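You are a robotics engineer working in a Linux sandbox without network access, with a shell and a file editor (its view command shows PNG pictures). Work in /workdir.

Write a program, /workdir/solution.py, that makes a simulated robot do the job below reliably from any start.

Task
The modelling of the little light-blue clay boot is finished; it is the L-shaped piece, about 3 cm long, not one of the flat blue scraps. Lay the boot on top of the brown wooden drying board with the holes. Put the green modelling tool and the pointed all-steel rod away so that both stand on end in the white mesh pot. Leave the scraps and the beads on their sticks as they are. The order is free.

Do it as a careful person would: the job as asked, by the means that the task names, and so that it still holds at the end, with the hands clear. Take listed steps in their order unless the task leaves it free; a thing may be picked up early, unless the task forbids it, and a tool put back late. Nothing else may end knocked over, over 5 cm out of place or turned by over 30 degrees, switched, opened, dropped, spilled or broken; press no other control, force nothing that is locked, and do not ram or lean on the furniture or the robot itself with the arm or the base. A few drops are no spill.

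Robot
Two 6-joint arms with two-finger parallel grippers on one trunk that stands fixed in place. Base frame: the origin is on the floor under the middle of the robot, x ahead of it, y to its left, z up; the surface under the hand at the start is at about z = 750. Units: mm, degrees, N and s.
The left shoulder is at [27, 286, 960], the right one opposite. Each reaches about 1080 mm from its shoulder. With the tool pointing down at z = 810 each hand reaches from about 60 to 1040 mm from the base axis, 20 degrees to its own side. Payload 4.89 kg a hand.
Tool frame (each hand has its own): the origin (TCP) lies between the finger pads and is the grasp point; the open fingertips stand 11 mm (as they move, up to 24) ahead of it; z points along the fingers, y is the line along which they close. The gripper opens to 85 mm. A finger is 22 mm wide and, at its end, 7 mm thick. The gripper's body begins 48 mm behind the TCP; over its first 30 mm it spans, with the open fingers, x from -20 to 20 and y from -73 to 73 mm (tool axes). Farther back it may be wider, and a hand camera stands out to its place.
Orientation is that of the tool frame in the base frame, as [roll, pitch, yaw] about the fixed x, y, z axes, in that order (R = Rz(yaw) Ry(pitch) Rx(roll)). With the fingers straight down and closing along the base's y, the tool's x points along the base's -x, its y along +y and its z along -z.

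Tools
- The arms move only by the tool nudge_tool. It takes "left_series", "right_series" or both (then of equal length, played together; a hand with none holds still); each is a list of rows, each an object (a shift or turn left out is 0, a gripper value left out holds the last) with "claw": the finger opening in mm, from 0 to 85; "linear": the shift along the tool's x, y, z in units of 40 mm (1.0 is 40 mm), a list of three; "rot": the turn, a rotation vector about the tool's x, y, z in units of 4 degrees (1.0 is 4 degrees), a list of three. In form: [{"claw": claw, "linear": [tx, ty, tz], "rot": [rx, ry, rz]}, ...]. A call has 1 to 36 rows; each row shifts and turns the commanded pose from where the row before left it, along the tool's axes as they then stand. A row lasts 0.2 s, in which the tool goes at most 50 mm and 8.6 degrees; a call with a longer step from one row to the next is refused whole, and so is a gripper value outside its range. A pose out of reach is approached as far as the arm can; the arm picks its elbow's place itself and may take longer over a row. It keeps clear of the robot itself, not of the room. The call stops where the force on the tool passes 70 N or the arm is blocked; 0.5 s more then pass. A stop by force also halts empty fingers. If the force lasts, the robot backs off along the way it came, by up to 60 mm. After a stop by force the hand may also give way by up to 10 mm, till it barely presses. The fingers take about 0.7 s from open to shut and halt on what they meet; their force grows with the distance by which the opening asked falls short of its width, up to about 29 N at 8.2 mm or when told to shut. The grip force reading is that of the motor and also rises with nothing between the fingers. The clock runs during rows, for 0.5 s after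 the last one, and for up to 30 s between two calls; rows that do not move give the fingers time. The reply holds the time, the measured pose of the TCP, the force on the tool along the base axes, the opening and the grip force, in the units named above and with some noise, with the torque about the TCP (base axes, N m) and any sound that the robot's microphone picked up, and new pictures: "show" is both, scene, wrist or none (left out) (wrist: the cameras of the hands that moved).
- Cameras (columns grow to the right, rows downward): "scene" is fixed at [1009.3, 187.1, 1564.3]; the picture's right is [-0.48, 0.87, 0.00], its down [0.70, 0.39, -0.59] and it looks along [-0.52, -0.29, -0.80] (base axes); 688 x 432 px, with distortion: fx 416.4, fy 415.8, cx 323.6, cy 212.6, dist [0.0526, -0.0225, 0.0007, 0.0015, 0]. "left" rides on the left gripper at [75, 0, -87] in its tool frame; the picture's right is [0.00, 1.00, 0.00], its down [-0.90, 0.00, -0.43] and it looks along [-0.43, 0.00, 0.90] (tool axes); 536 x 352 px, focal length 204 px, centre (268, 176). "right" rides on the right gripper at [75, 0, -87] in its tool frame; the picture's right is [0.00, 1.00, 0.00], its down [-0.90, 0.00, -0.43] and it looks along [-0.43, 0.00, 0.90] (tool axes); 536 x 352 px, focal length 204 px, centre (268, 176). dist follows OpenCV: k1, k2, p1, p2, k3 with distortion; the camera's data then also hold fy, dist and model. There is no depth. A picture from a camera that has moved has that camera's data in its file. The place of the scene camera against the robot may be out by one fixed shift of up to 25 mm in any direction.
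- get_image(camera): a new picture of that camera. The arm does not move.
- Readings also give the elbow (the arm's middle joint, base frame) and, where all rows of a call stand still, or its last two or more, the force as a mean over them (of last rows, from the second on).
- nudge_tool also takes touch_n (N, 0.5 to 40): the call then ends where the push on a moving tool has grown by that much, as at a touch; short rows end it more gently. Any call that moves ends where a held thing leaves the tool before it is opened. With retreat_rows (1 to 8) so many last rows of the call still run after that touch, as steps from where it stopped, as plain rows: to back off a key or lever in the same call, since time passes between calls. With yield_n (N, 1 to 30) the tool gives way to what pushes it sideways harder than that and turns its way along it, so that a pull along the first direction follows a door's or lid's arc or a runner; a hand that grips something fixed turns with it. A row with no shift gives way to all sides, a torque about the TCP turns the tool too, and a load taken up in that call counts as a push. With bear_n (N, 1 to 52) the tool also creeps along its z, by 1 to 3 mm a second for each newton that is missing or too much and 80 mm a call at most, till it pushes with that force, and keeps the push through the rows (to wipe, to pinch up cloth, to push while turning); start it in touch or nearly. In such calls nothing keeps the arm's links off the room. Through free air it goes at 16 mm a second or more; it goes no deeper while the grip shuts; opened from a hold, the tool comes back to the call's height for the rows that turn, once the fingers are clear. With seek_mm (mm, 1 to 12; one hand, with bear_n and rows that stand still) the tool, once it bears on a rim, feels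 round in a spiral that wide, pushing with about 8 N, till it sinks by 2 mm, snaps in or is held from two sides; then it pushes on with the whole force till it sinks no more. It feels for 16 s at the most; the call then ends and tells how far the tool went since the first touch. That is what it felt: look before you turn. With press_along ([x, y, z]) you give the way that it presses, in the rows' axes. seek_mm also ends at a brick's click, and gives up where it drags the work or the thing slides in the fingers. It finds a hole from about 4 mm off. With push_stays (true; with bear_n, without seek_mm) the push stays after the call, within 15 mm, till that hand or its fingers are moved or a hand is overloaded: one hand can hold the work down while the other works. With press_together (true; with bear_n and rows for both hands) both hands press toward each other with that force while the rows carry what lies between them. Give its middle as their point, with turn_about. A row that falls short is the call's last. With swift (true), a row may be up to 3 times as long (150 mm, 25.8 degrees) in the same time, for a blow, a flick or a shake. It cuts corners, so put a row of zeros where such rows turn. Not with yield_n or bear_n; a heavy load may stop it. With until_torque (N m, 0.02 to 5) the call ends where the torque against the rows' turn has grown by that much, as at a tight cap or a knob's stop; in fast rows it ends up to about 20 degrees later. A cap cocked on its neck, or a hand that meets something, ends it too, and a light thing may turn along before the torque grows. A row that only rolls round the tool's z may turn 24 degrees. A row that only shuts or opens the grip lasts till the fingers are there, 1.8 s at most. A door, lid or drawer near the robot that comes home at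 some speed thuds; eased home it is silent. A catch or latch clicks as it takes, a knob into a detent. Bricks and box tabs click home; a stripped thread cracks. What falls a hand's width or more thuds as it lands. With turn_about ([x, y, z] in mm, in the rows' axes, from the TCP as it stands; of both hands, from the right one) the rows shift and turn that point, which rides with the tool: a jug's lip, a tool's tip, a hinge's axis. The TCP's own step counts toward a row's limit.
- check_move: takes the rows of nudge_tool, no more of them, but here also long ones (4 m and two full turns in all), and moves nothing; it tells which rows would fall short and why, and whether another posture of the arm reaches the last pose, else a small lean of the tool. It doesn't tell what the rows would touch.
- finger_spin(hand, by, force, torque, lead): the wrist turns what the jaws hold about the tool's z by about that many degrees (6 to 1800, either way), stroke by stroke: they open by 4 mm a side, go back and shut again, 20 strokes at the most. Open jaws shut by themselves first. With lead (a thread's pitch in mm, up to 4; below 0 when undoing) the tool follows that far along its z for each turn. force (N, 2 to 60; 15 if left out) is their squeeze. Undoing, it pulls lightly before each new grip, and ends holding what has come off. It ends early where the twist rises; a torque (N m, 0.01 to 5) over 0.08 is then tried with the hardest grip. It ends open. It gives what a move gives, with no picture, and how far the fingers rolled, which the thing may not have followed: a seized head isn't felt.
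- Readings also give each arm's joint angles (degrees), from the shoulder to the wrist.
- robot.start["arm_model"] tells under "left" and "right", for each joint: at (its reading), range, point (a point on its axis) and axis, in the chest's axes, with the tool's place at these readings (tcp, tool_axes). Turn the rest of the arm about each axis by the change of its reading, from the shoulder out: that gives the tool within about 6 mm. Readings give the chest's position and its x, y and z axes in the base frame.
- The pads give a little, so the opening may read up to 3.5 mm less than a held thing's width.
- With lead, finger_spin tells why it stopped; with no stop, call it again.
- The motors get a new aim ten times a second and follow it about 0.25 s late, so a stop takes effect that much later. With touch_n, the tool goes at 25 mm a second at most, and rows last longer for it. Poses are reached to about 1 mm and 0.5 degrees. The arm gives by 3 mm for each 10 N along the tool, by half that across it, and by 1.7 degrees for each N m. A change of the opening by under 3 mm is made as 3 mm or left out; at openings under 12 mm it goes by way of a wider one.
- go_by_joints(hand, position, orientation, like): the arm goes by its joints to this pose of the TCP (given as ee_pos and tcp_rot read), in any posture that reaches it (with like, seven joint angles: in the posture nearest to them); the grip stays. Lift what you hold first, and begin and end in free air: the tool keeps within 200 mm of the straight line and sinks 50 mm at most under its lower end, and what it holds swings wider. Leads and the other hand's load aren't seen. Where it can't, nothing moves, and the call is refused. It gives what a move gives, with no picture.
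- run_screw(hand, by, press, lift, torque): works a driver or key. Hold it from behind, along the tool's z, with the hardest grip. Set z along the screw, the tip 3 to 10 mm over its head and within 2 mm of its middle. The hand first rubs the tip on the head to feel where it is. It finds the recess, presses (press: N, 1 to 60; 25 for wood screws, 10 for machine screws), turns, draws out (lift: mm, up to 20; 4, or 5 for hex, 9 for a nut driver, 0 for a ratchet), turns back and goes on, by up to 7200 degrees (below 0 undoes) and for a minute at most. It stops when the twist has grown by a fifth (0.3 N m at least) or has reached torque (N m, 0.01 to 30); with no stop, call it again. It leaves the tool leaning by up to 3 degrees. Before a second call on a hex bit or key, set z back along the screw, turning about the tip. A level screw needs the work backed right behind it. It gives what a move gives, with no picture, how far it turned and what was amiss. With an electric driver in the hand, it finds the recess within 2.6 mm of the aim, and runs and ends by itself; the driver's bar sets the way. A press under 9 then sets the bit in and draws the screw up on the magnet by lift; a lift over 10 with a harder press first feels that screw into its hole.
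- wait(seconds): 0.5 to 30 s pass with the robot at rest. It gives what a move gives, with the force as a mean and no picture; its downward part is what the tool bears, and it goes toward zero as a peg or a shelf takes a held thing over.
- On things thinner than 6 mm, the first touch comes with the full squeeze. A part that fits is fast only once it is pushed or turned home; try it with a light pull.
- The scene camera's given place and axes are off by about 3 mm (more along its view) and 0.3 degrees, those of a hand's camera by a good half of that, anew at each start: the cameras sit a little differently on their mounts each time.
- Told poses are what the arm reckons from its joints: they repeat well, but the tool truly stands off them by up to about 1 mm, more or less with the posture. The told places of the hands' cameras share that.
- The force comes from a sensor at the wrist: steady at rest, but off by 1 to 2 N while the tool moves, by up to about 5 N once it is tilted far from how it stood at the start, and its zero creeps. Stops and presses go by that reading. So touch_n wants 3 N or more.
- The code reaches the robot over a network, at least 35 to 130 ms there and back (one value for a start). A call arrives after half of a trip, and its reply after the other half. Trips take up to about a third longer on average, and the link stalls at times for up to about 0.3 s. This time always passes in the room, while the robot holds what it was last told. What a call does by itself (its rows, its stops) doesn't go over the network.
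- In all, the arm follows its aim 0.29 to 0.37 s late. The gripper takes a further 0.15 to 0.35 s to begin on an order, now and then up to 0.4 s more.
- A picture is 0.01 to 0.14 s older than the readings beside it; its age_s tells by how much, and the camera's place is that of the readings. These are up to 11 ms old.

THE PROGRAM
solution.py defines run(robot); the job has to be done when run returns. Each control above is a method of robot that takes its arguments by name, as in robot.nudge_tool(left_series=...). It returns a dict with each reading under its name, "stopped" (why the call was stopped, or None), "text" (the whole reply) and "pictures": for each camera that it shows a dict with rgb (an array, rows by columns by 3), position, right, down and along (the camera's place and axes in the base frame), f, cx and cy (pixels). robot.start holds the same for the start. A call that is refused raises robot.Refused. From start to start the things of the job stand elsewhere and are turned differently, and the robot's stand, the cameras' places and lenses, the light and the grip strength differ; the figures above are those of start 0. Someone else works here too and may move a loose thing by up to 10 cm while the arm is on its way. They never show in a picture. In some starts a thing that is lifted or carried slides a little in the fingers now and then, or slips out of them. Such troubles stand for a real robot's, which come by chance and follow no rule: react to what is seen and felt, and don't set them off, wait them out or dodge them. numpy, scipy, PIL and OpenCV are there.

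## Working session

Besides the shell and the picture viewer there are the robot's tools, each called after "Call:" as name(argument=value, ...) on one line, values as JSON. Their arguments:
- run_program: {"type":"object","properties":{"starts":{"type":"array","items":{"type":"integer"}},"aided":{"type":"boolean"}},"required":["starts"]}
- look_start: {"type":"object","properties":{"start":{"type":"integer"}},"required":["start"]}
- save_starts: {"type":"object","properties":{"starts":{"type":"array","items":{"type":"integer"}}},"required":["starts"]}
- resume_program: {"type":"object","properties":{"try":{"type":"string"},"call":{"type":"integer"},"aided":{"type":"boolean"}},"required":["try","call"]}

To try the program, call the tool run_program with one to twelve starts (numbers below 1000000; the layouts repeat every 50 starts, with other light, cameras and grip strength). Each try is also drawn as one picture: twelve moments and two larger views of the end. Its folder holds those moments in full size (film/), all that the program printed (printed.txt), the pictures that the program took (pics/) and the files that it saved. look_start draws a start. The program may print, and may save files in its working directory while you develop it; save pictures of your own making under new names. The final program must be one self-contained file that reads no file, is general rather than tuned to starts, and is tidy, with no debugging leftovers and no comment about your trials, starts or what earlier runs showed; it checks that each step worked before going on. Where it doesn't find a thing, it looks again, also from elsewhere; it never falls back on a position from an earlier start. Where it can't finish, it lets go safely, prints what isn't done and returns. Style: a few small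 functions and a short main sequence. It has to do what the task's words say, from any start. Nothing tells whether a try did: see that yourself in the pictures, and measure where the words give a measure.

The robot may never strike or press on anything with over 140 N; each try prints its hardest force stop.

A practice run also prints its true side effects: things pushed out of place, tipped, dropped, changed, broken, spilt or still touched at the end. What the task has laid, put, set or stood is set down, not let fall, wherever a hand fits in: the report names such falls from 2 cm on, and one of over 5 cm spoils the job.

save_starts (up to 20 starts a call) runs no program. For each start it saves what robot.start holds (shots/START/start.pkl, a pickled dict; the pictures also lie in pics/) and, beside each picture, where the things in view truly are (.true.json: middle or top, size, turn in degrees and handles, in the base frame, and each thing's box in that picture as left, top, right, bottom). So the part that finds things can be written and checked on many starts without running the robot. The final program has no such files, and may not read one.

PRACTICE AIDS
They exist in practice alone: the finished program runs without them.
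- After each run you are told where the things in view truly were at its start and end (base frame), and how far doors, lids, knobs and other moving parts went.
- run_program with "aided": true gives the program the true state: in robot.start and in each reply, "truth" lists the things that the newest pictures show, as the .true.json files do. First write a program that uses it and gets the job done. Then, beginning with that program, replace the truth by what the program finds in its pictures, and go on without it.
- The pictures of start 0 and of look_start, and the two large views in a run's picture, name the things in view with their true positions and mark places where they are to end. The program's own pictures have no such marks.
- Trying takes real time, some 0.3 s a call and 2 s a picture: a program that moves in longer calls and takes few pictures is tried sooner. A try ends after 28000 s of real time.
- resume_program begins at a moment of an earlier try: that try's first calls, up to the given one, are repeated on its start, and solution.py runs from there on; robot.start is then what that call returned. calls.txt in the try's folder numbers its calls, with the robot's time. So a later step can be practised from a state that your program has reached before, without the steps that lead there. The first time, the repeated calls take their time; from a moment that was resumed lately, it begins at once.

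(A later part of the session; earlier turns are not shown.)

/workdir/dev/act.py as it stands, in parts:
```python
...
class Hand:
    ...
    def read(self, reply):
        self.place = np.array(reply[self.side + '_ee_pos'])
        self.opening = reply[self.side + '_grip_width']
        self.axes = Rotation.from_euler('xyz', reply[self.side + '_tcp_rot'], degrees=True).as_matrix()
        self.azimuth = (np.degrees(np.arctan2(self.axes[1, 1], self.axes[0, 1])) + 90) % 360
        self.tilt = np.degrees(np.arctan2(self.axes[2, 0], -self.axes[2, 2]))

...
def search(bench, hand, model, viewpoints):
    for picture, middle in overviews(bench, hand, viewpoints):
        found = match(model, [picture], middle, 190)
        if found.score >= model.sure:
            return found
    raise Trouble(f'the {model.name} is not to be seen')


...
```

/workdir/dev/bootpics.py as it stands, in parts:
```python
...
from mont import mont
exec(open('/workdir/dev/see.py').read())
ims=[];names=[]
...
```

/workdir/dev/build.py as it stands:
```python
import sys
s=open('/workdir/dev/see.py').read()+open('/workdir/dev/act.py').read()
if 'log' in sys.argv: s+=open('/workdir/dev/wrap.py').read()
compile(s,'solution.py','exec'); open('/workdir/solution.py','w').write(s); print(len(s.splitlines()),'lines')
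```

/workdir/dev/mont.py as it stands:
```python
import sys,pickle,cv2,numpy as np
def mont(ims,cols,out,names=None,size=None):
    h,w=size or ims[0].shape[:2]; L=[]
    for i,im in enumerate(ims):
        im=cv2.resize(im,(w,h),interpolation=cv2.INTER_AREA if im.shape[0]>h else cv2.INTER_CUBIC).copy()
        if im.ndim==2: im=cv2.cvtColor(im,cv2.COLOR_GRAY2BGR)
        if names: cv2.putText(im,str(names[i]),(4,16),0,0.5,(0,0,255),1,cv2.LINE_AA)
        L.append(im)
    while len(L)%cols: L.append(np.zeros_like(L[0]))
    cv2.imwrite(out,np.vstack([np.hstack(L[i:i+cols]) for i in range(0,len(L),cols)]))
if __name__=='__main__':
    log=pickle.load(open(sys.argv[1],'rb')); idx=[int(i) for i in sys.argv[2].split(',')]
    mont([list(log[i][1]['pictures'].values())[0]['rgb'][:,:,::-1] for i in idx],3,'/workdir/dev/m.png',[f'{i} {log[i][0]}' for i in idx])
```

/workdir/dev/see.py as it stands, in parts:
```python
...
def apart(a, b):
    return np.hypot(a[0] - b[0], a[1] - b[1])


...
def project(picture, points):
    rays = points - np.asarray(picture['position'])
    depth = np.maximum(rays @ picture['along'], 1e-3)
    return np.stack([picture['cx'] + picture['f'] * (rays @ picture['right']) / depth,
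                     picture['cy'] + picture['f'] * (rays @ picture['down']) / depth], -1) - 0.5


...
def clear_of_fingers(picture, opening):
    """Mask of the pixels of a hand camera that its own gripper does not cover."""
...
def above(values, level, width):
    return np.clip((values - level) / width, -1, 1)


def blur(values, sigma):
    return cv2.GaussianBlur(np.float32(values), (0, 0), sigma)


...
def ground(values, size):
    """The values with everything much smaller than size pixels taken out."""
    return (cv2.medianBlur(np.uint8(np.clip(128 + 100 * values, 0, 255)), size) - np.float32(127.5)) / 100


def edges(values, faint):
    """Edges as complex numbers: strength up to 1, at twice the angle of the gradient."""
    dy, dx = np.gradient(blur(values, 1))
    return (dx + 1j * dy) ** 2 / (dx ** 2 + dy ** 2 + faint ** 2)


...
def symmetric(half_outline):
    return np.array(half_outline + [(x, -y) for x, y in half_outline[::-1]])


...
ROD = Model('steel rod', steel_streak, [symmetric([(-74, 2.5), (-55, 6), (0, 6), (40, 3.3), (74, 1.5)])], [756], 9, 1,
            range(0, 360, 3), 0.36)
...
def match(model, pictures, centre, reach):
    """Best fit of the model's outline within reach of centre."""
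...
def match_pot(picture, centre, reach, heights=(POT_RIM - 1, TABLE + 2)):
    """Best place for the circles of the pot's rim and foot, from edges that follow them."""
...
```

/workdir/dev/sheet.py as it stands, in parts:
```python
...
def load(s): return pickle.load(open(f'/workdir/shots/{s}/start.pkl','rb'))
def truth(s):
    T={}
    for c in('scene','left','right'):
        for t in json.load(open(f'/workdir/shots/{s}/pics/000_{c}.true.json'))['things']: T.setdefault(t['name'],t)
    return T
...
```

Call:
run_program(starts=[11,29,15,6], aided=true)

```text
start 11: the program ran to its end; ended at 623 s after 394 calls; force stops 0; side effects: none; picture: runs/019_start11/film.png
truly, at the start (base frame, mm): creased clay boot middle [653.0, -28.0, 758.0]; wooden drying board middle [768.0, 106.0, 765.0], turned -108.0 degrees; green modelling tool middle [583.0, -78.0, 756.0], turned 37.0 degrees; pot top [367.0, -312.0, 754.0], turned -15.0 degrees; steel detail rod middle [644.0, -120.0, 756.0], turned 36.0 degrees; pink clay bead middle [770.0, 92.0, 837.0], turned -108.0 degrees; beige clay bead middle [786.0, 138.0, 837.0], turned -108.0 degrees; tablet next key middle [657.0, -318.0, 852.0], slid to -0.0 (shut 0.0, open 1.0); tablet back key middle [645.0, -306.0, 827.0], slid to -0.0 (shut 0.0, open 1.0); bead bowl middle [540.0, -340.0, 767.0], turned -90.0 degrees; pink bead stick middle [771.0, 92.0, 796.0], turned -108.0 degrees; beige bead stick middle [787.0, 139.0, 796.0], turned -108.0 degrees; brush pot middle [367.0, -312.0, 799.0], turned -15.0 degrees; blue clay tub lid middle [745.0, 285.0, 792.0], turned -98.0 degrees; large display base middle [600.0, -460.0, 802.0], turned -90.0 degrees; black clay ball middle [638.0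, 275.0, 765.0]
truly, at the end (base frame, mm): creased clay boot middle [624.0, 24.0, 758.0]; wooden drying board middle [768.0, 106.0, 765.0], turned -108.0 degrees; green modelling tool middle [583.0, -78.0, 756.0], turned 37.0 degrees; steel detail rod middle [644.0, -120.0, 756.0], turned 36.0 degrees; clay trimming middle [636.0, 2.0, 753.0], turned -90.0 degrees; pointed clay offcut middle [585.0, 21.0, 755.0]; oval clay offcut middle [698.0, 14.0, 755.0]; grey craft mat middle [665.0, -49.0, 751.0], turned -90.0 degrees; clay trimming middle [651.0, -59.0, 753.0], turned -90.0 degrees; big clay offcut middle [652.0, -77.0, 755.0]; clay trimming middle [549.0, 80.0, 754.0], turned -90.0 degrees; clay trimming middle [570.0, 120.0, 753.0], turned -90.0 degrees; pink clay bead middle [770.0, 92.0, 837.0], turned -108.0 degrees; pink bead stick middle [771.0, 92.0, 796.0], turned -108.0 degrees; beige clay bead middle [786.0, 138.0, 837.0], turned -108.0 degrees; beige bead stick middle [787.0, 139.0, 796.0], turned -108.0 degrees
truly, parts that move: tablet next key slides from 0 (shut) to 1 (open) mm: -0 at the start, -0 to -0 on the way, -0 at the end; tablet back key slides from 0 (shut) to 1 (open) mm: -0 at the start, -0 to -0 on the way, -0 at the end; turntable plate turns from 0 (shut) to 360 (open) degrees: -0 at the start, -0 to -0 on the way, -0 at the end; tablet holder turns from 0 (shut) to -45 (open) degrees: 0.1 at the start, 0.1 to 0.1 on the way, 0.1 at the end; tablet case stand turns from 0 (shut) to -40 (open) degrees: 0 at the start, 0 to 0 on the way, 0 at the end; lamp head turns from 0 (shut) to 30 (open) degrees: 15 at the start, 15 to 15 on the way, 15 at the end; tablet power key slides from 0 (shut) to 1 (open) mm: -0 at the start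, -0 to -0 on the way, -0 at the end

start 29: the program ran to its end; ended at 558 s after 367 calls; force stops 0; side effects: none; picture: runs/019_start29/film.png
truly, at the start (base frame, mm): creased clay boot middle [703.0, -28.0, 758.0]; wooden drying board middle [818.0, 106.0, 765.0], turned -108.0 degrees; green modelling tool middle [633.0, -78.0, 756.0], turned 37.0 degrees; pot top [469.0, -216.0, 754.0], turned -154.0 degrees; steel detail rod middle [694.0, -120.0, 756.0], turned 36.0 degrees; tablet next key middle [707.0, -318.0, 852.0], slid to -0.0 (shut 0.0, open 1.0); tablet back key middle [695.0, -306.0, 827.0], slid to -0.0 (shut 0.0, open 1.0); blue clay tub lid middle [795.0, 285.0, 792.0], turned -98.0 degrees; lamp head middle [802.0, -140.0, 1115.0], turned to 15.0 degrees (shut 0.0, open 30.0); black clay ball middle [688.0, 275.0, 765.0]; pink clay ball middle [680.0, 345.0, 768.0]; blue clay ball middle [615.0, 285.0, 769.0]; white tablet middle [758.0, -244.0, 818.0], turned -136.0 degrees; beige clay bead middle [836.0, 138.0, 837.0], turned -108.0 degrees; tablet holder middle [761.0, -247.0, 817.0], turned to 0.1 degrees (shut 0.0, open -45.0); large display base middle [650.0, -460.0, 802.0], turned -90.0 degrees
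truly, at the end (base frame, mm): creased clay boot middle [698.0, 56.0, 758.0]; wooden drying board middle [818.0, 106.0, 765.0], turned -108.0 degrees; green modelling tool middle [633.0, -78.0, 756.0], turned 37.0 degrees; pot top [469.0, -216.0, 754.0], turned -154.0 degrees; steel detail rod middle [694.0, -120.0, 756.0], turned 36.0 degrees; oval clay offcut middle [748.0, 14.0, 755.0]; pointed clay offcut middle [635.0, 21.0, 755.0]; grey craft mat middle [715.0, -49.0, 751.0], turned -90.0 degrees; clay trimming middle [701.0, -59.0, 753.0], turned -90.0 degrees; pink clay bead middle [820.0, 92.0, 837.0], turned -108.0 degrees; clay trimming middle [599.0, 80.0, 754.0], turned -90.0 degrees; pink bead stick middle [821.0, 92.0, 796.0], turned -108.0 degrees; clay trimming middle [620.0, 120.0, 753.0], turned -90.0 degrees; big clay offcut middle [702.0, -77.0, 755.0]; beige clay bead middle [836.0, 138.0, 837.0], turned -108.0 degrees; beige bead stick middle [837.0, 139.0, 796.0], turned -108.0 degrees
truly, parts that move: tablet next key slides from 0 (shut) to 1 (open) mm: -0 at the start, -0 to -0 on the way, -0 at the end; tablet back key slides from 0 (shut) to 1 (open) mm: -0 at the start, -0 to -0 on the way, -0 at the end; lamp head turns from 0 (shut) to 30 (open) degrees: 15 at the start, 15 to 15 on the way, 15 at the end; tablet holder turns from 0 (shut) to -45 (open) degrees: 0.1 at the start, 0.1 to 0.1 on the way, 0.1 at the end; turntable plate turns from 0 (shut) to 360 (open) degrees: -0 at the start, -0 to -0 on the way, -0 at the end; tablet case stand turns from 0 (shut) to -40 (open) degrees: 0 at the start, 0 to 0 on the way, 0 at the end; tablet power key slides from 0 (shut) to 1 (open) mm: -0 at the start, -0 to -0 on the way, -0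 at the end

start 15: the program ran to its end; ended at 605 s after 392 calls; force stops 0; side effects: none; picture: runs/019_start15/film.png
truly, at the start (base frame, mm): creased clay boot middle [603.0, 122.0, 758.0]; wooden drying board middle [718.0, 256.0, 765.0], turned -108.0 degrees; green modelling tool middle [533.0, 72.0, 756.0], turned 37.0 degrees; steel detail rod middle [594.0, 30.0, 756.0], turned 36.0 degrees; tablet next key middle [607.0, -168.0, 852.0], slid to -0.0 (shut 0.0, open 1.0); tablet back key middle [595.0, -156.0, 827.0], slid to -0.0 (shut 0.0, open 1.0); white tablet middle [658.0, -94.0, 818.0], turned -136.0 degrees; tablet holder middle [661.0, -97.0, 817.0], turned to 0.1 degrees (shut 0.0, open -45.0); pink clay bead middle [720.0, 242.0, 837.0], turned -108.0 degrees; beige clay bead middle [736.0, 288.0, 837.0], turned -108.0 degrees; tablet case stand middle [674.0, -111.0, 794.0], turned to 0.0 degrees (shut 0.0, open -40.0); lamp head middle [702.0, 10.0, 1115.0], turned to 15.0 degrees (shut 0.0, open 30.0); tablet power key middle [577.0, -137.0, 787.0], slid to -0.0 (shut 0.0, open 1.0); pink bead stick middle [721.0, 242.0, 796.0], turned -108.0 degrees; beige bead stick middle [737.0, 289.0, 796.0], turned -108.0 degrees; rinse glass middle [715.0, -275.0, 792.0], turned -90.0 degrees
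truly, at the end (base frame, mm): creased clay boot middle [603.0, 195.0, 758.0]; wooden drying board middle [718.0, 256.0, 765.0], turned -108.0 degrees; green modelling tool middle [533.0, 72.0, 756.0], turned 37.0 degrees; pot top [284.0, -271.0, 754.0], turned 40.0 degrees; steel detail rod middle [594.0, 30.0, 756.0], turned 36.0 degrees; oval clay offcut middle [648.0, 164.0, 755.0]; clay trimming middle [672.0, 178.0, 753.0], turned -90.0 degrees; clay trimming middle [624.0, 108.0, 754.0], turned -90.0 degrees; clay trimming middle [652.0, 118.0, 754.0], turned -90.0 degrees; grey craft mat middle [615.0, 101.0, 751.0], turned -90.0 degrees; clay trimming middle [601.0, 91.0, 753.0], turned -90.0 degrees; clay trimming middle [499.0, 230.0, 754.0], turned -90.0 degrees; big clay offcut middle [602.0, 73.0, 755.0]; pink clay bead middle [720.0, 242.0, 837.0], turned -108.0 degrees; beige clay bead middle [736.0, 288.0, 837.0], turned -108.0 degrees; pink ball stylus middle [809.0, 159.0, 755.0], turned -85.0 degrees
truly, parts that move: tablet next key slides from 0 (shut) to 1 (open) mm: -0 at the start, -0 to -0 on the way, -0 at the end; tablet back key slides from 0 (shut) to 1 (open) mm: -0 at the start, -0 to -0 on the way, -0 at the end; tablet holder turns from 0 (shut) to -45 (open) degrees: 0.1 at the start, 0.1 to 0.1 on the way, 0.1 at the end; tablet case stand turns from 0 (shut) to -40 (open) degrees: 0 at the start, 0 to 0 on the way, 0 at the end; lamp head turns from 0 (shut) to 30 (open) degrees: 15 at the start, 15 to 15 on the way, 15 at the end; tablet power key slides from 0 (shut) to 1 (open) mm: -0 at the start, -0 to -0 on the way, -0 at the end; turntable plate turns from 0 (shut) to 360 (open) degrees: -0 at the start, -0 to -0 on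 the way, -0 at the end

start 6: the program ran to its end; ended at 608 s after 391 calls; force stops 0; side effects: none; picture: runs/019_start6/film.png
truly, at the start (base frame, mm): creased clay boot middle [603.0, 22.0, 758.0]; wooden drying board middle [718.0, 156.0, 765.0], turned -108.0 degrees; green modelling tool middle [533.0, -28.0, 756.0], turned 37.0 degrees; pot top [254.0, 37.0, 754.0], turned -53.0 degrees; steel detail rod middle [594.0, -70.0, 756.0], turned 36.0 degrees; tablet next key middle [607.0, -268.0, 852.0], slid to -0.0 (shut 0.0, open 1.0); tablet back key middle [595.0, -256.0, 827.0], slid to -0.0 (shut 0.0, open 1.0); blue clay tub lid middle [695.0, 335.0, 792.0], turned -98.0 degrees; white clay tub lid middle [700.0, 440.0, 792.0], turned -90.0 degrees; white tablet middle [658.0, -194.0, 818.0], turned -136.0 degrees; tablet holder middle [661.0, -197.0, 817.0], turned to 0.1 degrees (shut 0.0, open -45.0); lamp head middle [702.0, -90.0, 1115.0], turned to 15.0 degrees (shut 0.0, open 30.0); black clay tub lid middle [795.0, 385.0, 792.0], turned -90.0 degrees; tablet power key middle [577.0, -237.0, 787.0], slid to -0.0 (shut 0.0, open 1.0); white clay tub middle [700.0, 440.0, 772.0], turned -90.0 degrees; pink clay ball middle [580.0, 395.0, 768.0]
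truly, at the end (base frame, mm): creased clay boot middle [585.0, 89.0, 758.0]; wooden drying board middle [718.0, 156.0, 765.0], turned -108.0 degrees; green modelling tool middle [533.0, -28.0, 756.0], turned 37.0 degrees; steel detail rod middle [594.0, -70.0, 756.0], turned 36.0 degrees; oval clay offcut middle [648.0, 64.0, 755.0]; pointed clay offcut middle [535.0, 71.0, 755.0]; clay trimming middle [672.0, 78.0, 753.0], turned -90.0 degrees; clay trimming middle [624.0, 8.0, 754.0], turned -90.0 degrees; grey craft mat middle [615.0, 1.0, 751.0], turned -90.0 degrees; big clay offcut middle [602.0, -27.0, 755.0]; clay trimming middle [499.0, 130.0, 754.0], turned -90.0 degrees; pink clay bead middle [720.0, 142.0, 837.0], turned -108.0 degrees; pink bead stick middle [721.0, 142.0, 796.0], turned -108.0 degrees; beige clay bead middle [736.0, 188.0, 837.0], turned -108.0 degrees; pink ball stylus middle [809.0, 59.0, 755.0], turned -85.0 degrees; pink tablet case middle [628.0, -162.0, 756.0], turned -136.0 degrees
truly, parts that move: tablet next key slides from 0 (shut) to 1 (open) mm: -0 at the start, -0 to -0 on the way, -0 at the end; tablet back key slides from 0 (shut) to 1 (open) mm: -0 at the start, -0 to -0 on the way, -0 at the end; tablet holder turns from 0 (shut) to -45 (open) degrees: 0.1 at the start, 0.1 to 0.1 on the way, 0.1 at the end; lamp head turns from 0 (shut) to 30 (open) degrees: 15 at the start, 15 to 15 on the way, 15 at the end; tablet power key slides from 0 (shut) to 1 (open) mm: -0 at the start, -0 to -0 on the way, -0 at the end; tablet case stand turns from 0 (shut) to -40 (open) degrees: 0 at the start, 0 to 0 on the way, 0 at the end; turntable plate turns from 0 (shut) to 360 (open) degrees: -0 at the start, -0 to -0 on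 the way, -0 at the end
```

```bash
cd /workdir && for d in runs/019*; do echo == $d; cat $d/exp.txt | cut -c1-200; done; python - <<'E'
import pickle,glob,sys,numpy as np,re
sys.path.insert(0,'/workdir/dev')
from mont import mont
ims=[];names=[]
for d in sorted(glob.glob('/workdir/runs/019*')):
    log=pickle.load(open(d+'/log.pkl','rb'))
    for l in open(d+'/exp.txt'):
        i=int(re.search(r'pic (\d+)',l).group(1))
        ims.append(list(log[i][1]['pictures'].values())[0]['rgb'][150:250,218:318,::-1]); names.append(d[-2:]+' '+l.split()[0])
mont(ims,12,'/workdir/dev/m.png',names,(140,140))
E
```

```text
== runs/019_start11
0 w 8.8 al 14.1 lat 4.9 z 778 az 214 ok pic 6 z 758.0
1 w 8.8 al 14.7 lat 5.5 z 779 az 244 ok pic 11 z 758.0
2 w 10.3 al 14.4 lat 5.2 z 778 az 170 | w 8.8 al 14.6 lat 6.3 z 778 az 178 ok pic 18 z 758.0
3 w 9.2 al 14.2 lat 4.3 z 779 az 254 ok pic 23 z 758.0
4 w 9.2 al 15.3 lat 4.6 z 779 az 282 ok pic 28 z 758.0
5 w 9.2 al 14.6 lat 5.6 z 779 az 218 ok pic 33 z 758.0
6 w 8.8 al 13.9 lat 4.0 z 779 az 214 ok pic 38 z 758.0
7 w 9.2 al 13.4 lat 5.1 z 779 az 150 ok pic 43 z 758.0
8 w 8.8 al 14.0 lat 4.4 z 778 az 170 ok pic 48 z 758.0
9 w 9.2 al 14.8 lat 5.1 z 778 az 192 ok pic 53 z 758.0
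10 w 8.8 al 14.8 lat 4.6 z 779 az 222 ok pic 58 z 758.0
11 w 10.3 al 14.4 lat 4.7 z 778 az 200 | w 8.8 al 14.5 lat 6.0 z 779 az 200 ok pic 65 z 758.0
== runs/019_start15
0 w 10.3 al 14.9 lat 3.9 z 779 az 214 | w 9.1 al 15.5 lat 3.7 z 778 az 214 ok pic 8 z 758.0
1 w 10.1 al 15.4 lat 4.1 z 779 az 192 | w 8.9 al 16.0 lat 4.4 z 778 az 192 ok pic 15 z 758.0
2 w 9.1 al 15.7 lat 5.6 z 779 az 184 ok pic 20 z 758.0
3 w 9.1 al 13.6 lat 7.1 z 779 az 116 ok pic 25 z 758.0
4 w 8.9 al 13.9 lat 5.7 z 779 az 102 ok pic 30 z 758.0
5 w 9.1 al 13.1 lat 5.3 z 779 az 94 ok pic 35 z 758.0
6 w 8.9 al 14.4 lat 5.5 z 779 az 122 ok pic 40 z 758.0
7 w 8.9 al 13.7 lat 4.9 z 779 az 62 ok pic 45 z 758.0
8 w 8.9 al 13.2 lat 3.7 z 778 az 32 ok pic 50 z 758.0
9 w 8.9 al 12.8 lat 3.8 z 778 az 38 ok pic 55 z 758.0
10 w 9.1 al 14.6 lat 5.5 z 779 az 128 ok pic 60 z 758.0
11 w 9.1 al 12.9 lat 4.6 z 779 az 80 ok pic 65 z 758.0
== runs/019_start29
0 w 9.9 al 14.1 lat 5.4 z 778 az 214 | w 9.1 al 15.2 lat 4.6 z 778 az 216 ok pic 8 z 758.0
1 w 8.8 al 13.0 lat 4.0 z 779 az 256 ok pic 13 z 758.0
2 w 8.8 al 14.0 lat 3.7 z 778 az 198 ok pic 18 z 758.0
3 w 8.8 al 13.8 lat 4.6 z 779 az 164 ok pic 23 z 758.0
4 w 8.8 al 14.3 lat 4.5 z 779 az 78 ok pic 28 z 758.0
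5 w 9.1 al 15.2 lat 3.9 z 779 az 102 ok pic 33 z 758.0
6 w 8.8 al 14.4 lat 4.7 z 779 az 154 ok pic 38 z 758.0
7 w 9.1 al 14.0 lat 3.2 z 778 az 116 ok pic 43 z 758.0
8 w 8.8 al 14.1 lat 4.9 z 778 az 180 ok pic 48 z 758.0
9 w 9.1 al 14.2 lat 4.5 z 778 az 164 ok pic 53 z 758.0
10 w 9.1 al 14.4 lat 4.5 z 778 az 136 ok pic 58 z 758.0
11 w 8.8 al 14.2 lat 4.3 z 778 az 80 ok pic 63 z 758.0
== runs/019_start6
0 w 8.7 al 13.3 lat 4.4 z 779 az 214 ok pic 6 z 758.0
1 w 8.7 al 14.1 lat 5.2 z 779 az 136 ok pic 11 z 758.0
2 w 8.7 al 15.6 lat 4.6 z 779 az 54 ok pic 16 z 758.0
3 w 9.9 al 14.2 lat 3.8 z 779 az 34 | w 9.3 al 14.4 lat 4.2 z 778 az 34 ok pic 23 z 758.0
4 w 9.9 al 14.7 lat 3.3 z 778 az 98 | w 8.7 al 13.6 lat 3.6 z 778 az 98 ok pic 30 z 758.0
5 w 8.7 al 14.2 lat 4.1 z 778 az 62 ok pic 35 z 758.0
6 w 9.3 al 13.9 lat 3.7 z 778 az 34 ok pic 40 z 758.0
7 w 9.3 al 14.8 lat 3.4 z 779 az 34 ok pic 45 z 758.0
8 w 8.7 al 15.0 lat 4.7 z 779 az 28 ok pic 50 z 758.0
9 w 8.7 al 14.6 lat 3.6 z 778 az 72 ok pic 55 z 758.0
10 w 8.7 al 14.4 lat 3.2 z 779 az 60 ok pic 60 z 758.0
11 w 9.3 al 14.2 lat 4.5 z 778 az 26 ok pic 65 z 758.0
```

View /workdir/dev/m.png

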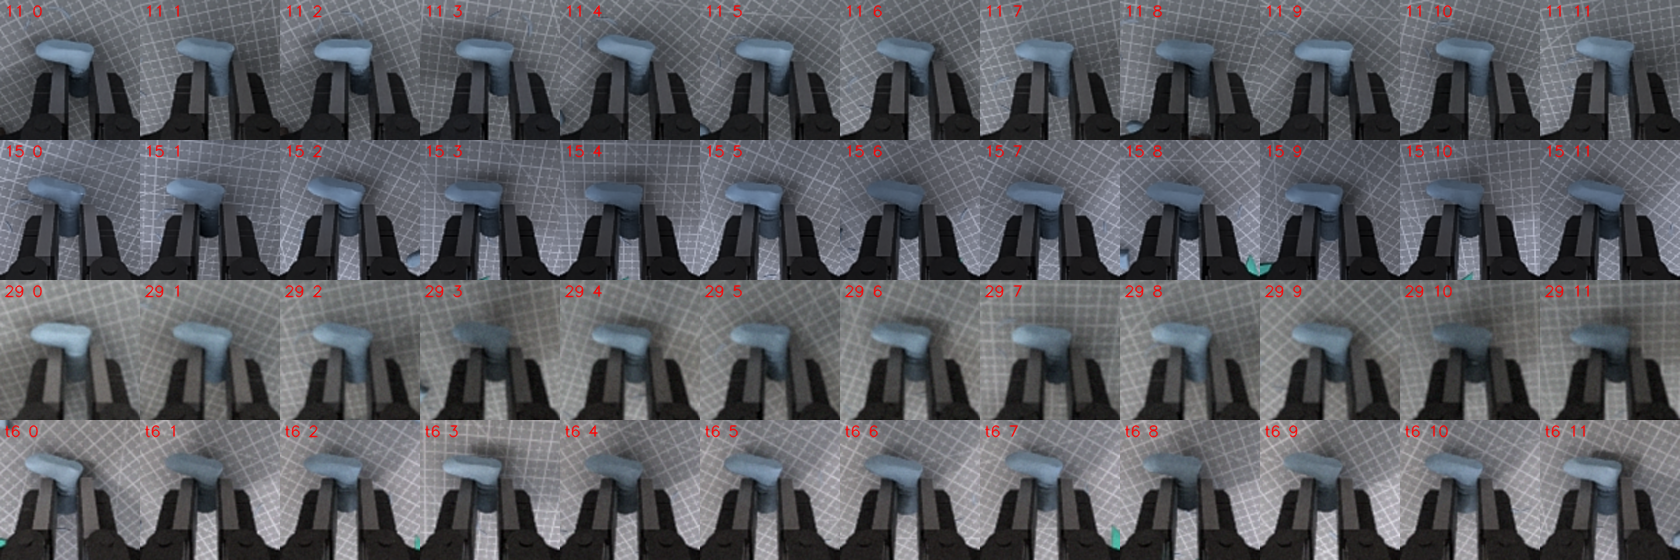

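```bash
cd /workdir && python dev/build.py log; for f in $(grep -l "slipped" runs/01[4-7]*/trace.txt); do echo == $f; grep -m1 "truth pot" $f; grep -B2 -A12 "left the tool" $f | grep -E "left the tool|truth (green|steel)" | cut -c1-130; done; python - <<'E'
import pickle,glob,sys,numpy as np,re
sys.path.insert(0,'/workdir/dev')
from mont import mont
ims=[];names=[]
for s in (1,4,6,2,3):
    log=pickle.load(open(f'/workdir/runs/017_start{s}/log.pkl','rb'))
    L=[e for t,e in log if 'tool_is_stowed' in t]
    for e in (L[0],L[-1]):
        ims.append(list(e['pictures'].values())[0]['rgb'][40:220,178:358,::-1]); names.append(str(s))
mont(ims,5,'/workdir/dev/m.png',names,(300,300))
E
```

```text
662 lines
== runs/015_start15/trace.txt
     truth pot [ 284. -271.  754.] 40.0 None
     truth steel detail rod [ 273. -274.  815.] 9.0 77
273 stand_in_pot r t 378.0 n10  [ 281.7 -258.7 1026.2] [179. -74. 161.] F [-0.6, 0.7, -1.0] w 0.0 g 19.4 STOP stopped in row 10 (r
== runs/015_start8/trace.txt
     truth pot [ 473. -247.  754.] -90.0 None
     truth steel detail rod [ 574. -195.  756.] 48.0 111
128 stand_in_pot/look_into_pot l t 179.7 n4  [ 560.6 -190.4  950.1] [-180.    0. -144.] F [-0.1, -0.3, -0.2] w 0.0 g 23.2 STOP sto
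     truth steel detail rod [ 561. -198.  756.] 47.0 92
285 stand_in_pot/look_into_pot l t 418.9 n4  [ 546.4 -214.4  916.2] [ 180.   -0. -132.] F [0.4, -0.2, -0.2] w 0.0 g 25.6 STOP stop
     truth green modelling tool [ 619. -225.  764.] -4.0 14
588 stand_in_pot/look_into_pot l t 882.0 n4  [ 552.1 -144.2  949.7] [-180.   -0. -136.] F [-0.2, -0.1, -0.7] w 0.0 g 23.0 STOP sto
== runs/016_start15/trace.txt
     truth pot [ 284. -271.  754.] 40.0 None
     truth steel detail rod [540.  -7. 756.] 35.0 14
77 stand_in_pot/look_into_pot r t 113.3 n4  [556.3   5.  949.7] [ 180.   -0. -145.] F [0.4, -0.1, -0.9] w 0.0 g 19.7 STOP stopped 
     truth steel detail rod [ 275. -268.  815.] 0.0 54
98 stand_in_pot r t 151.6 n9  [ 288.3 -260.1  893.8] [-180.  -74.  160.] F [-0.5, 0.6, -0.8] w 0.0 g 19.6 STOP stopped in row 9 (r
== runs/016_start8/trace.txt
     truth pot [ 473. -247.  754.] -90.0 None
     truth green modelling tool [ 599. -159.  756.] 44.0 0
105 stand_in_pot/look_into_pot r t 167.6 n4  [ 547.9 -155.   949.5] [ 180.   -0. -135.] F [-0.3, -0.1, -0.6] w 0.0 g 23.5 STOP sto
== runs/017_start10/trace.txt
     truth pot [ 291. -306.  754.] -73.0 None
96 pick_tool r t 155.2 n4  [ 549.6 -100.1  815.2] [-180.   -0. -136.] F [-0.5, -0.2, -0.2] w 0.0 g 17.8 STOP stopped in row 4 (rig
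     truth green modelling tool [566. -70. 756.] 27.0 0
113 pick_tool r t 180.9 n4  [ 545.4 -102.1  814.9] [ 180.    0. -134.] F [-0.1, 0.2, -0.2] w 0.0 g 18.8 STOP stopped in row 4 (rig
```

View /workdir/dev/m.png

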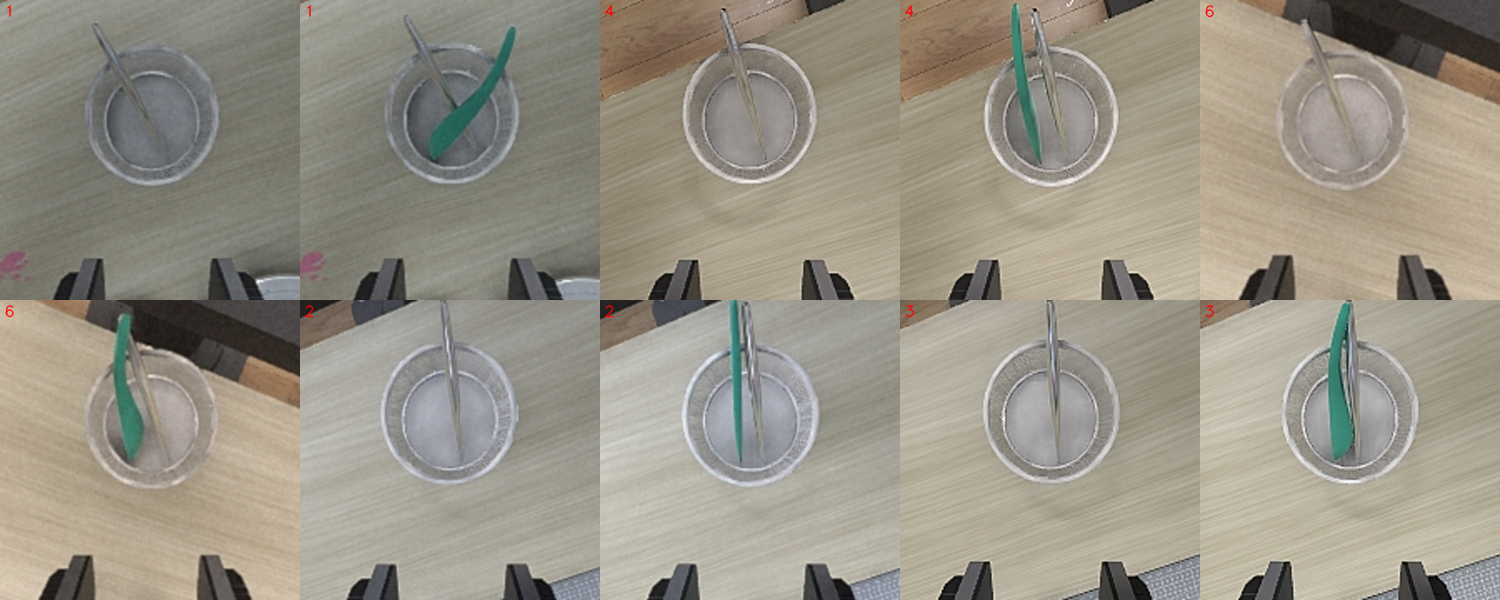

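```bash
cd /workdir && cat dev/data.py | head -40; cat > dev/ev11.py <<'E'
import pickle,glob,sys,numpy as np
exec(open('/workdir/dev/see.py').read())
def plain_streak(view):
    light=blur(view.light,1); sides=-edges(view.light,0.025)
    return [(1+above(blur(np.abs(light-ground(light,21)),1.5),0.06,0.04))/2,sides.real,sides.imag]
res={}
for d in sorted(glob.glob('/workdir/runs/01[4-7]*')):
    for t,e in pickle.load(open(d+'/log.pkl','rb')):
        if 'look_into_pot' not in t or 'survey' in t: continue
        T={x['name']:np.array(x.get('centre',x.get('top'))) for x in e['truth']}
        if 'pot' not in T: continue
        pic=dict(list(e['pictures'].values())[0]); pic['clear']=clear_of_fingers(pic,e['opening'])
        pot=match_pot(pic,T['pot'],25)
        if apart(pic['position'],pot.place)>25 or pot.score<.3: continue
        ins=lambda n: n in T and apart(T[n],T['pot'])<40 and T[n][2]<830
        key=(ins('steel detail rod'),ins('green modelling tool'))
        if 'stand_in' in t: key+=('held',)
        m=ROD._replace(outlines=[symmetric([(-22,5),(22,5)])],heights=[760],yaws=range(0,180,6))
        res.setdefault(key,[]).append([match(m,[pic],pot.place,18).score,match(m._replace(evidence=plain_streak),[pic],pot.place,18).score,match(m._replace(evidence=plain_streak),[pic],pot.place,12).score,match(m._replace(evidence=tool_green),[pic],pot.place,18).score])
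for k,v in res.items():
    v=np.array(v); print(k,len(v),'min',v.min(0).round(2),'max',v.max(0).round(2))
E
python dev/ev11.py; grep -n -E "TROUBLE|truth green" runs/015_start8/trace.txt | tail -22 | cut -c1-120
```

```text
import pickle,glob,sys,numpy as np,cv2
sys.path.insert(0,'/workdir/dev')
import see
from sheet import load,truth
np.set_printoptions(precision=1,suppress=True,linewidth=220)
def opening(tag):
    k=tag.split()[0]
    if k in('near',): return 60
    if k in('over','at'): return 22
    if k in('lifted','potlook','overpot','in','carry','overboard'): return 8
    if k=='laid': return 70
    return 85
def old():
    "yield run,index,tag,picture,truth(all known so far)"
    for f in sorted(glob.glob('/workdir/runs/007*/log.pkl')):
        log=pickle.load(open(f,'rb')); T={}
        for t,r in log[::-1]:
            for q in r['truth']: T[q['name']]=q
        for i,(t,r) in enumerate(log):
            for q in r['truth']: T[q['name']]=q
            pic=list(r['pictures'].values())[0]; pic['clear']=see.clear_of_fingers(pic,opening(t))
            yield f.split('/')[-2][9:],i,t,pic,dict(T)
def starts():
    for s in range(30):
        T=truth(s); d=load(s)
        for c in('left','right'):
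            pic=d['pictures'][c]; pic['clear']=see.clear_of_fingers(pic,85)
            yield s,c,'start',pic,T
def new(pat):
    for f in sorted(glob.glob(f'/workdir/runs/{pat}/log.pkl')):
        for i,(t,r) in enumerate(pickle.load(open(f,'rb'))):
            pic=dict(list(r['pictures'].values())[0]); pic['clear']=see.clear_of_fingers(pic,r['opening'])
            yield f.split('/')[-2].replace('_start','/'),i,t,pic,{q['name']:q for q in r['truth']}
(np.False_, np.False_, 'held') 21 min [0.02 0.02 0.02 0.  ] max [0.06 0.06 0.05 0.  ]
(np.True_, np.False_) 41 min [0.16 0.17 0.15 0.  ] max [0.66 0.66 0.66 0.  ]
(np.True_, np.False_, 'held') 21 min [0.13 0.14 0.14 0.  ] max [0.65 0.65 0.65 0.  ]
(np.True_, np.True_) 21 min [0.07 0.24 0.22 0.42] max [0.61 0.6  0.61 0.75]
(np.False_, np.False_) 16 min [0.03 0.03 0.03 0.  ] max [0.07 0.07 0.04 0.  ]
668:     truth green modelling tool [ 436.  192. 1013.] -10.0 21
671:     truth green modelling tool [422. 517. 924.] 11.0 25
675:     truth green modelling tool [ 445.  472. 1017.] -10.0 15
680:     truth green modelling tool [ 437.   60. 1006.] -12.0 28
683:  TROUBLE ('the pot is not to be seen',)
684:     truth green modelling tool [ 589. -123. 1012.] 34.0 17
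686:     truth green modelling tool [ 587. -125.  778.] 34.0 17
688:     truth green modelling tool [ 589. -123.  765.] 34.0 7
690:     truth green modelling tool [ 588. -122.  757.] 35.0 5
741:  TROUBLE ('the pot is not to be seen',)
756:     truth green modelling tool [ 588. -121.  792.] 35.0 0
758:     truth green modelling tool [ 619. -225.  764.] -4.0 14
760:  TROUBLE ('it slipped out of the fingers',)
806:  TROUBLE ('the pot is not to be seen',)
819:  TROUBLE ('the fingers met something beside the green tool',)
868:  TROUBLE ('the pot is not to be seen',)
882:  TROUBLE ('the fingers met something beside the green tool',)
931:  TROUBLE ('the pot is not to be seen',)
945:  TROUBLE ('the fingers met something beside the green tool',)
995:  TROUBLE ('the pot is not to be seen',)
1008:  TROUBLE ('the fingers met something beside the green tool',)
1057:  TROUBLE ('the pot is not to be seen',)
```

```bash
cd /workdir && sed -n 807,819p runs/015_start8/trace.txt | cut -c1-190; python - <<'E'
import pickle,sys,re,cv2,numpy as np
L=open('/workdir/runs/015_start8/trace.txt').read().split('\n')[806:819]
idx=[int(l.split()[-1]) for l in L if ' picture ' in l]
log=pickle.load(open('/workdir/runs/015_start8/log.pkl','rb'))
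cv2.imwrite('/workdir/dev/m.png',cv2.resize(np.hstack([list(log[i][1]['pictures'].values())[0]['rgb'][:,:,::-1] for i in idx[-2:]]),None,fx=1.5,fy=1.5))
E
```

```text
629 pick_tool/search l t 945.4 n14  [ 514.7 -130.7  951.8] [-180.    5.  180.] F [-0.1, 0.2, 0.2] w 0.0 g 23.3  
630 pick_tool/search l t 947.4 claw 85 [ 514.7 -130.6  951.9] [-180.    5.  180.] F [-0.4, 0.4, 0.3] w 84.7 g 0.0  
631 pick_tool/search picture 191
   MATCH search green tool 0.63 [ 616. -224.] 174 err [-1.  1.] true_yaw -7.0 z 762.0
632 pick_tool l t 951.6 claw 60 [ 514.7 -130.6  951.9] [-180.    5.  180.] F [0.0, 0.5, 0.1] w 60.0 g 0.0  
633 pick_tool l t 953.0 n3  [ 560.5 -217.7  950. ] [180.  -0. 174.] F [-0.2, 0.3, -0.1] w 60.0 g 0.2  
634 pick_tool l t 954.5 n4  [ 562.2 -218.5  814.7] [-180.    0.  174.] F [0.0, 0.0, 0.0] w 60.0 g 0.1  
635 pick_tool picture 192
   MATCH confirm green tool 0.61 [ 620. -222.] 175.5 err [3. 3.] true_yaw -7.0 z 762.0
636 pick_tool l t 956.2 claw 26 [ 562.2 -218.5  814.9] [-180.    0.  174.] F [-0.1, -0.1, 0.0] w 25.9 g 0.0  
637 pick_tool l t 957.4 n2  [ 580.4 -217.8  796.7] [ 180.    0. -179.] F [-0.3, 0.1, 0.2] w 25.9 g 0.0  
638 pick_tool l t 959.5 n9  [ 580.5 -218.2  783.6] [-180.    0. -179.] F [-0.4, 0.0, 1.1] w 25.9 g 0.6 STOP stopped in row 8 (left hand): the force on the tool changed by as much as was aske
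  TROUBLE ('the fingers met something beside the green tool',)
```

View /workdir/dev/m.png

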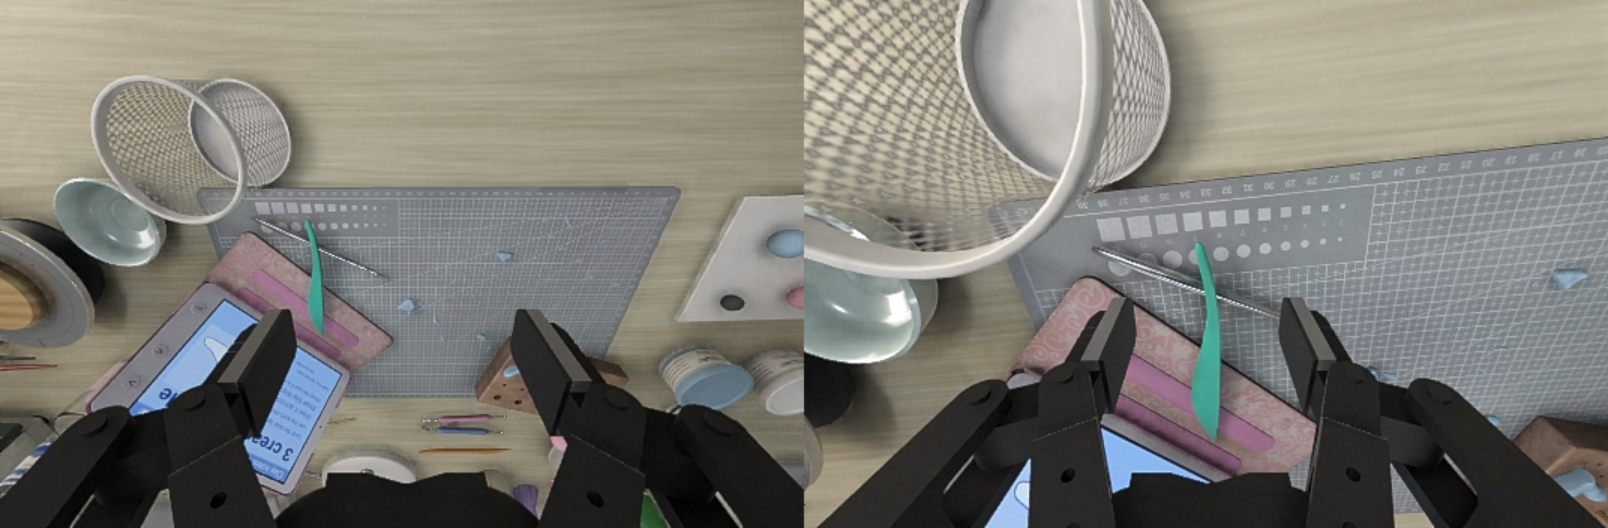

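```bash
cd /workdir && python - <<'E'
import sys,glob,re,numpy as np,pickle
sys.path.insert(0,'dev')
from sheet import truth
out=[]
for s in range(30):
    T=truth(s); c=lambda n:np.array(T[n].get('centre',T[n].get('top')))
    n='pot' if 'pot' in T else 'brush pot' if 'brush pot' in T else None
    if n and 'wooden drying board' in T:
        p=(c(n)-c('wooden drying board'))[:2]+(818,106); out.append(f'{s}:({p[0]:.0f},{p[1]:.0f})')
print(' '.join(out))
for d in sorted(glob.glob('runs/01[4-9]*')):
    first={};mv={}
    for t,e in pickle.load(open(d+'/log.pkl','rb')):
        for q in e['truth']:
            p=np.array(q.get('centre',q.get('top'))); k=q['name']
            if k in('clay trimming',): continue
            first.setdefault(k,p)
            if np.abs(p-first[k]).max()>6 and k not in mv: mv[k]=(t.split('/')[-1],(p-first[k]).tolist())
    odd={k:v for k,v in mv.items() if not(k in('creased clay boot','steel detail rod','green modelling tool') and (v[1][2]>8 or '018' in d or '019' in d))}
    if odd: print(d,odd)
E
```

```text
0:(455,-243) 2:(388,-81) 4:(353,-483) 5:(455,53) 6:(354,-13) 7:(410,-161) 8:(523,-197) 9:(351,-269) 10:(341,-306) 11:(417,-312) 12:(495,143) 14:(376,-308) 16:(377,-483) 17:(460,-163) 18:(356,-270) 20:(425,-437) 21:(395,-287) 22:(393,-444) 23:(449,-482) 24:(368,-569) 25:(444,-350) 26:(503,137) 28:(383,-248) 29:(469,-216)
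runs/015_start15 {'creased clay boot': ('check_boot_held', [-4.0, -7.0, 0.0])}
runs/015_start8 {'steel detail rod': ('look_into_pot', [-70.0, -25.0, 0.0]), 'pot': ('pick_tool', [3.0, -20.0, 5.0]), 'brush pot': ('pick_tool', [9.0, -19.0, 5.0])}
runs/016_start15 {'steel detail rod': ('look_into_pot', [-54.0, -37.0, 0.0])}
runs/016_start8 {'green modelling tool': ('look_into_pot', [16.0, -31.0, 0.0])}
runs/017_start10 {'green modelling tool': ('look_into_pot', [-17.0, 8.0, 0.0])}
```

```bash
cd /workdir && grep -n -B7 -A4 "truth pot" runs/015_start8/trace.txt | sed -n 10,75p | cut -c1-170
```

```text
428-  TROUBLE ('the pot is not to be seen',)
429-328 pick_tool/search l t 484.6 n14  [ 514.5 -130.6  951.3] [-180.    5.  180.] F [-0.2, 0.0, 0.7] w 0.0 g 26.2  
430-329 pick_tool/search l t 486.6 claw 85 [ 514.3 -130.9  951.1] [-180.    5.  180.] F [-0.2, 0.2, 0.4] w 84.7 g 0.0  
431-330 pick_tool/search picture 91
432-   MATCH search steel rod 0.44 [ 563. -193.] 48 err [2. 5.] true_yaw 47.0 z 756.0
433-331 pick_tool l t 490.9 claw 60 [ 514.3 -130.9  951. ] [-180.    5.  180.] F [-0.1, 0.2, 0.5] w 60.0 g 0.1  
434-332 pick_tool l t 493.3 n8  [ 526.  -233.8  949.9] [ 180.    0. -132.] F [0.2, 0.2, 0.1] w 60.0 g 0.2  
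435:     truth pot [ 476. -267.  759.] -93.0 None
436-     truth steel detail rod [ 569. -205.  756.] 56.0 75
437-333 pick_tool l t 494.8 n4  [ 526.2 -233.5  836.7] [ 180.   -0. -132.] F [-0.5, 1.5, 4.5] w 65.3 g 1.9  
438-334 pick_tool picture 92
439-   MATCH confirm steel rod 0.14 [ 574. -196.] 55.5 err [ 3. 10.] true_yaw 57.0 z 756.0
440-  TROUBLE ('the steel rod is no longer where it was seen',)
441:     truth pot [ 470. -265.  754.] -94.0 None
442-     truth steel detail rod [ 578. -210.  756.] 61.0 94
443-335 tool_is_stowed/look_into_pot l t 497.3 n4  [ 525.2 -233.6  948.4] [-179.    0. -132.] F [0.4, -0.1, -0.3] w 62.4 g 1.1  
444-336 tool_is_stowed/look_into_pot l t 502.9 n24  [362.9 584.2 964.5] [-180.  -10. -160.] F [0.4, 0.1, -0.6] w 60.7 g 0.0  
445-337 tool_is_stowed/look_into_pot picture 93
```

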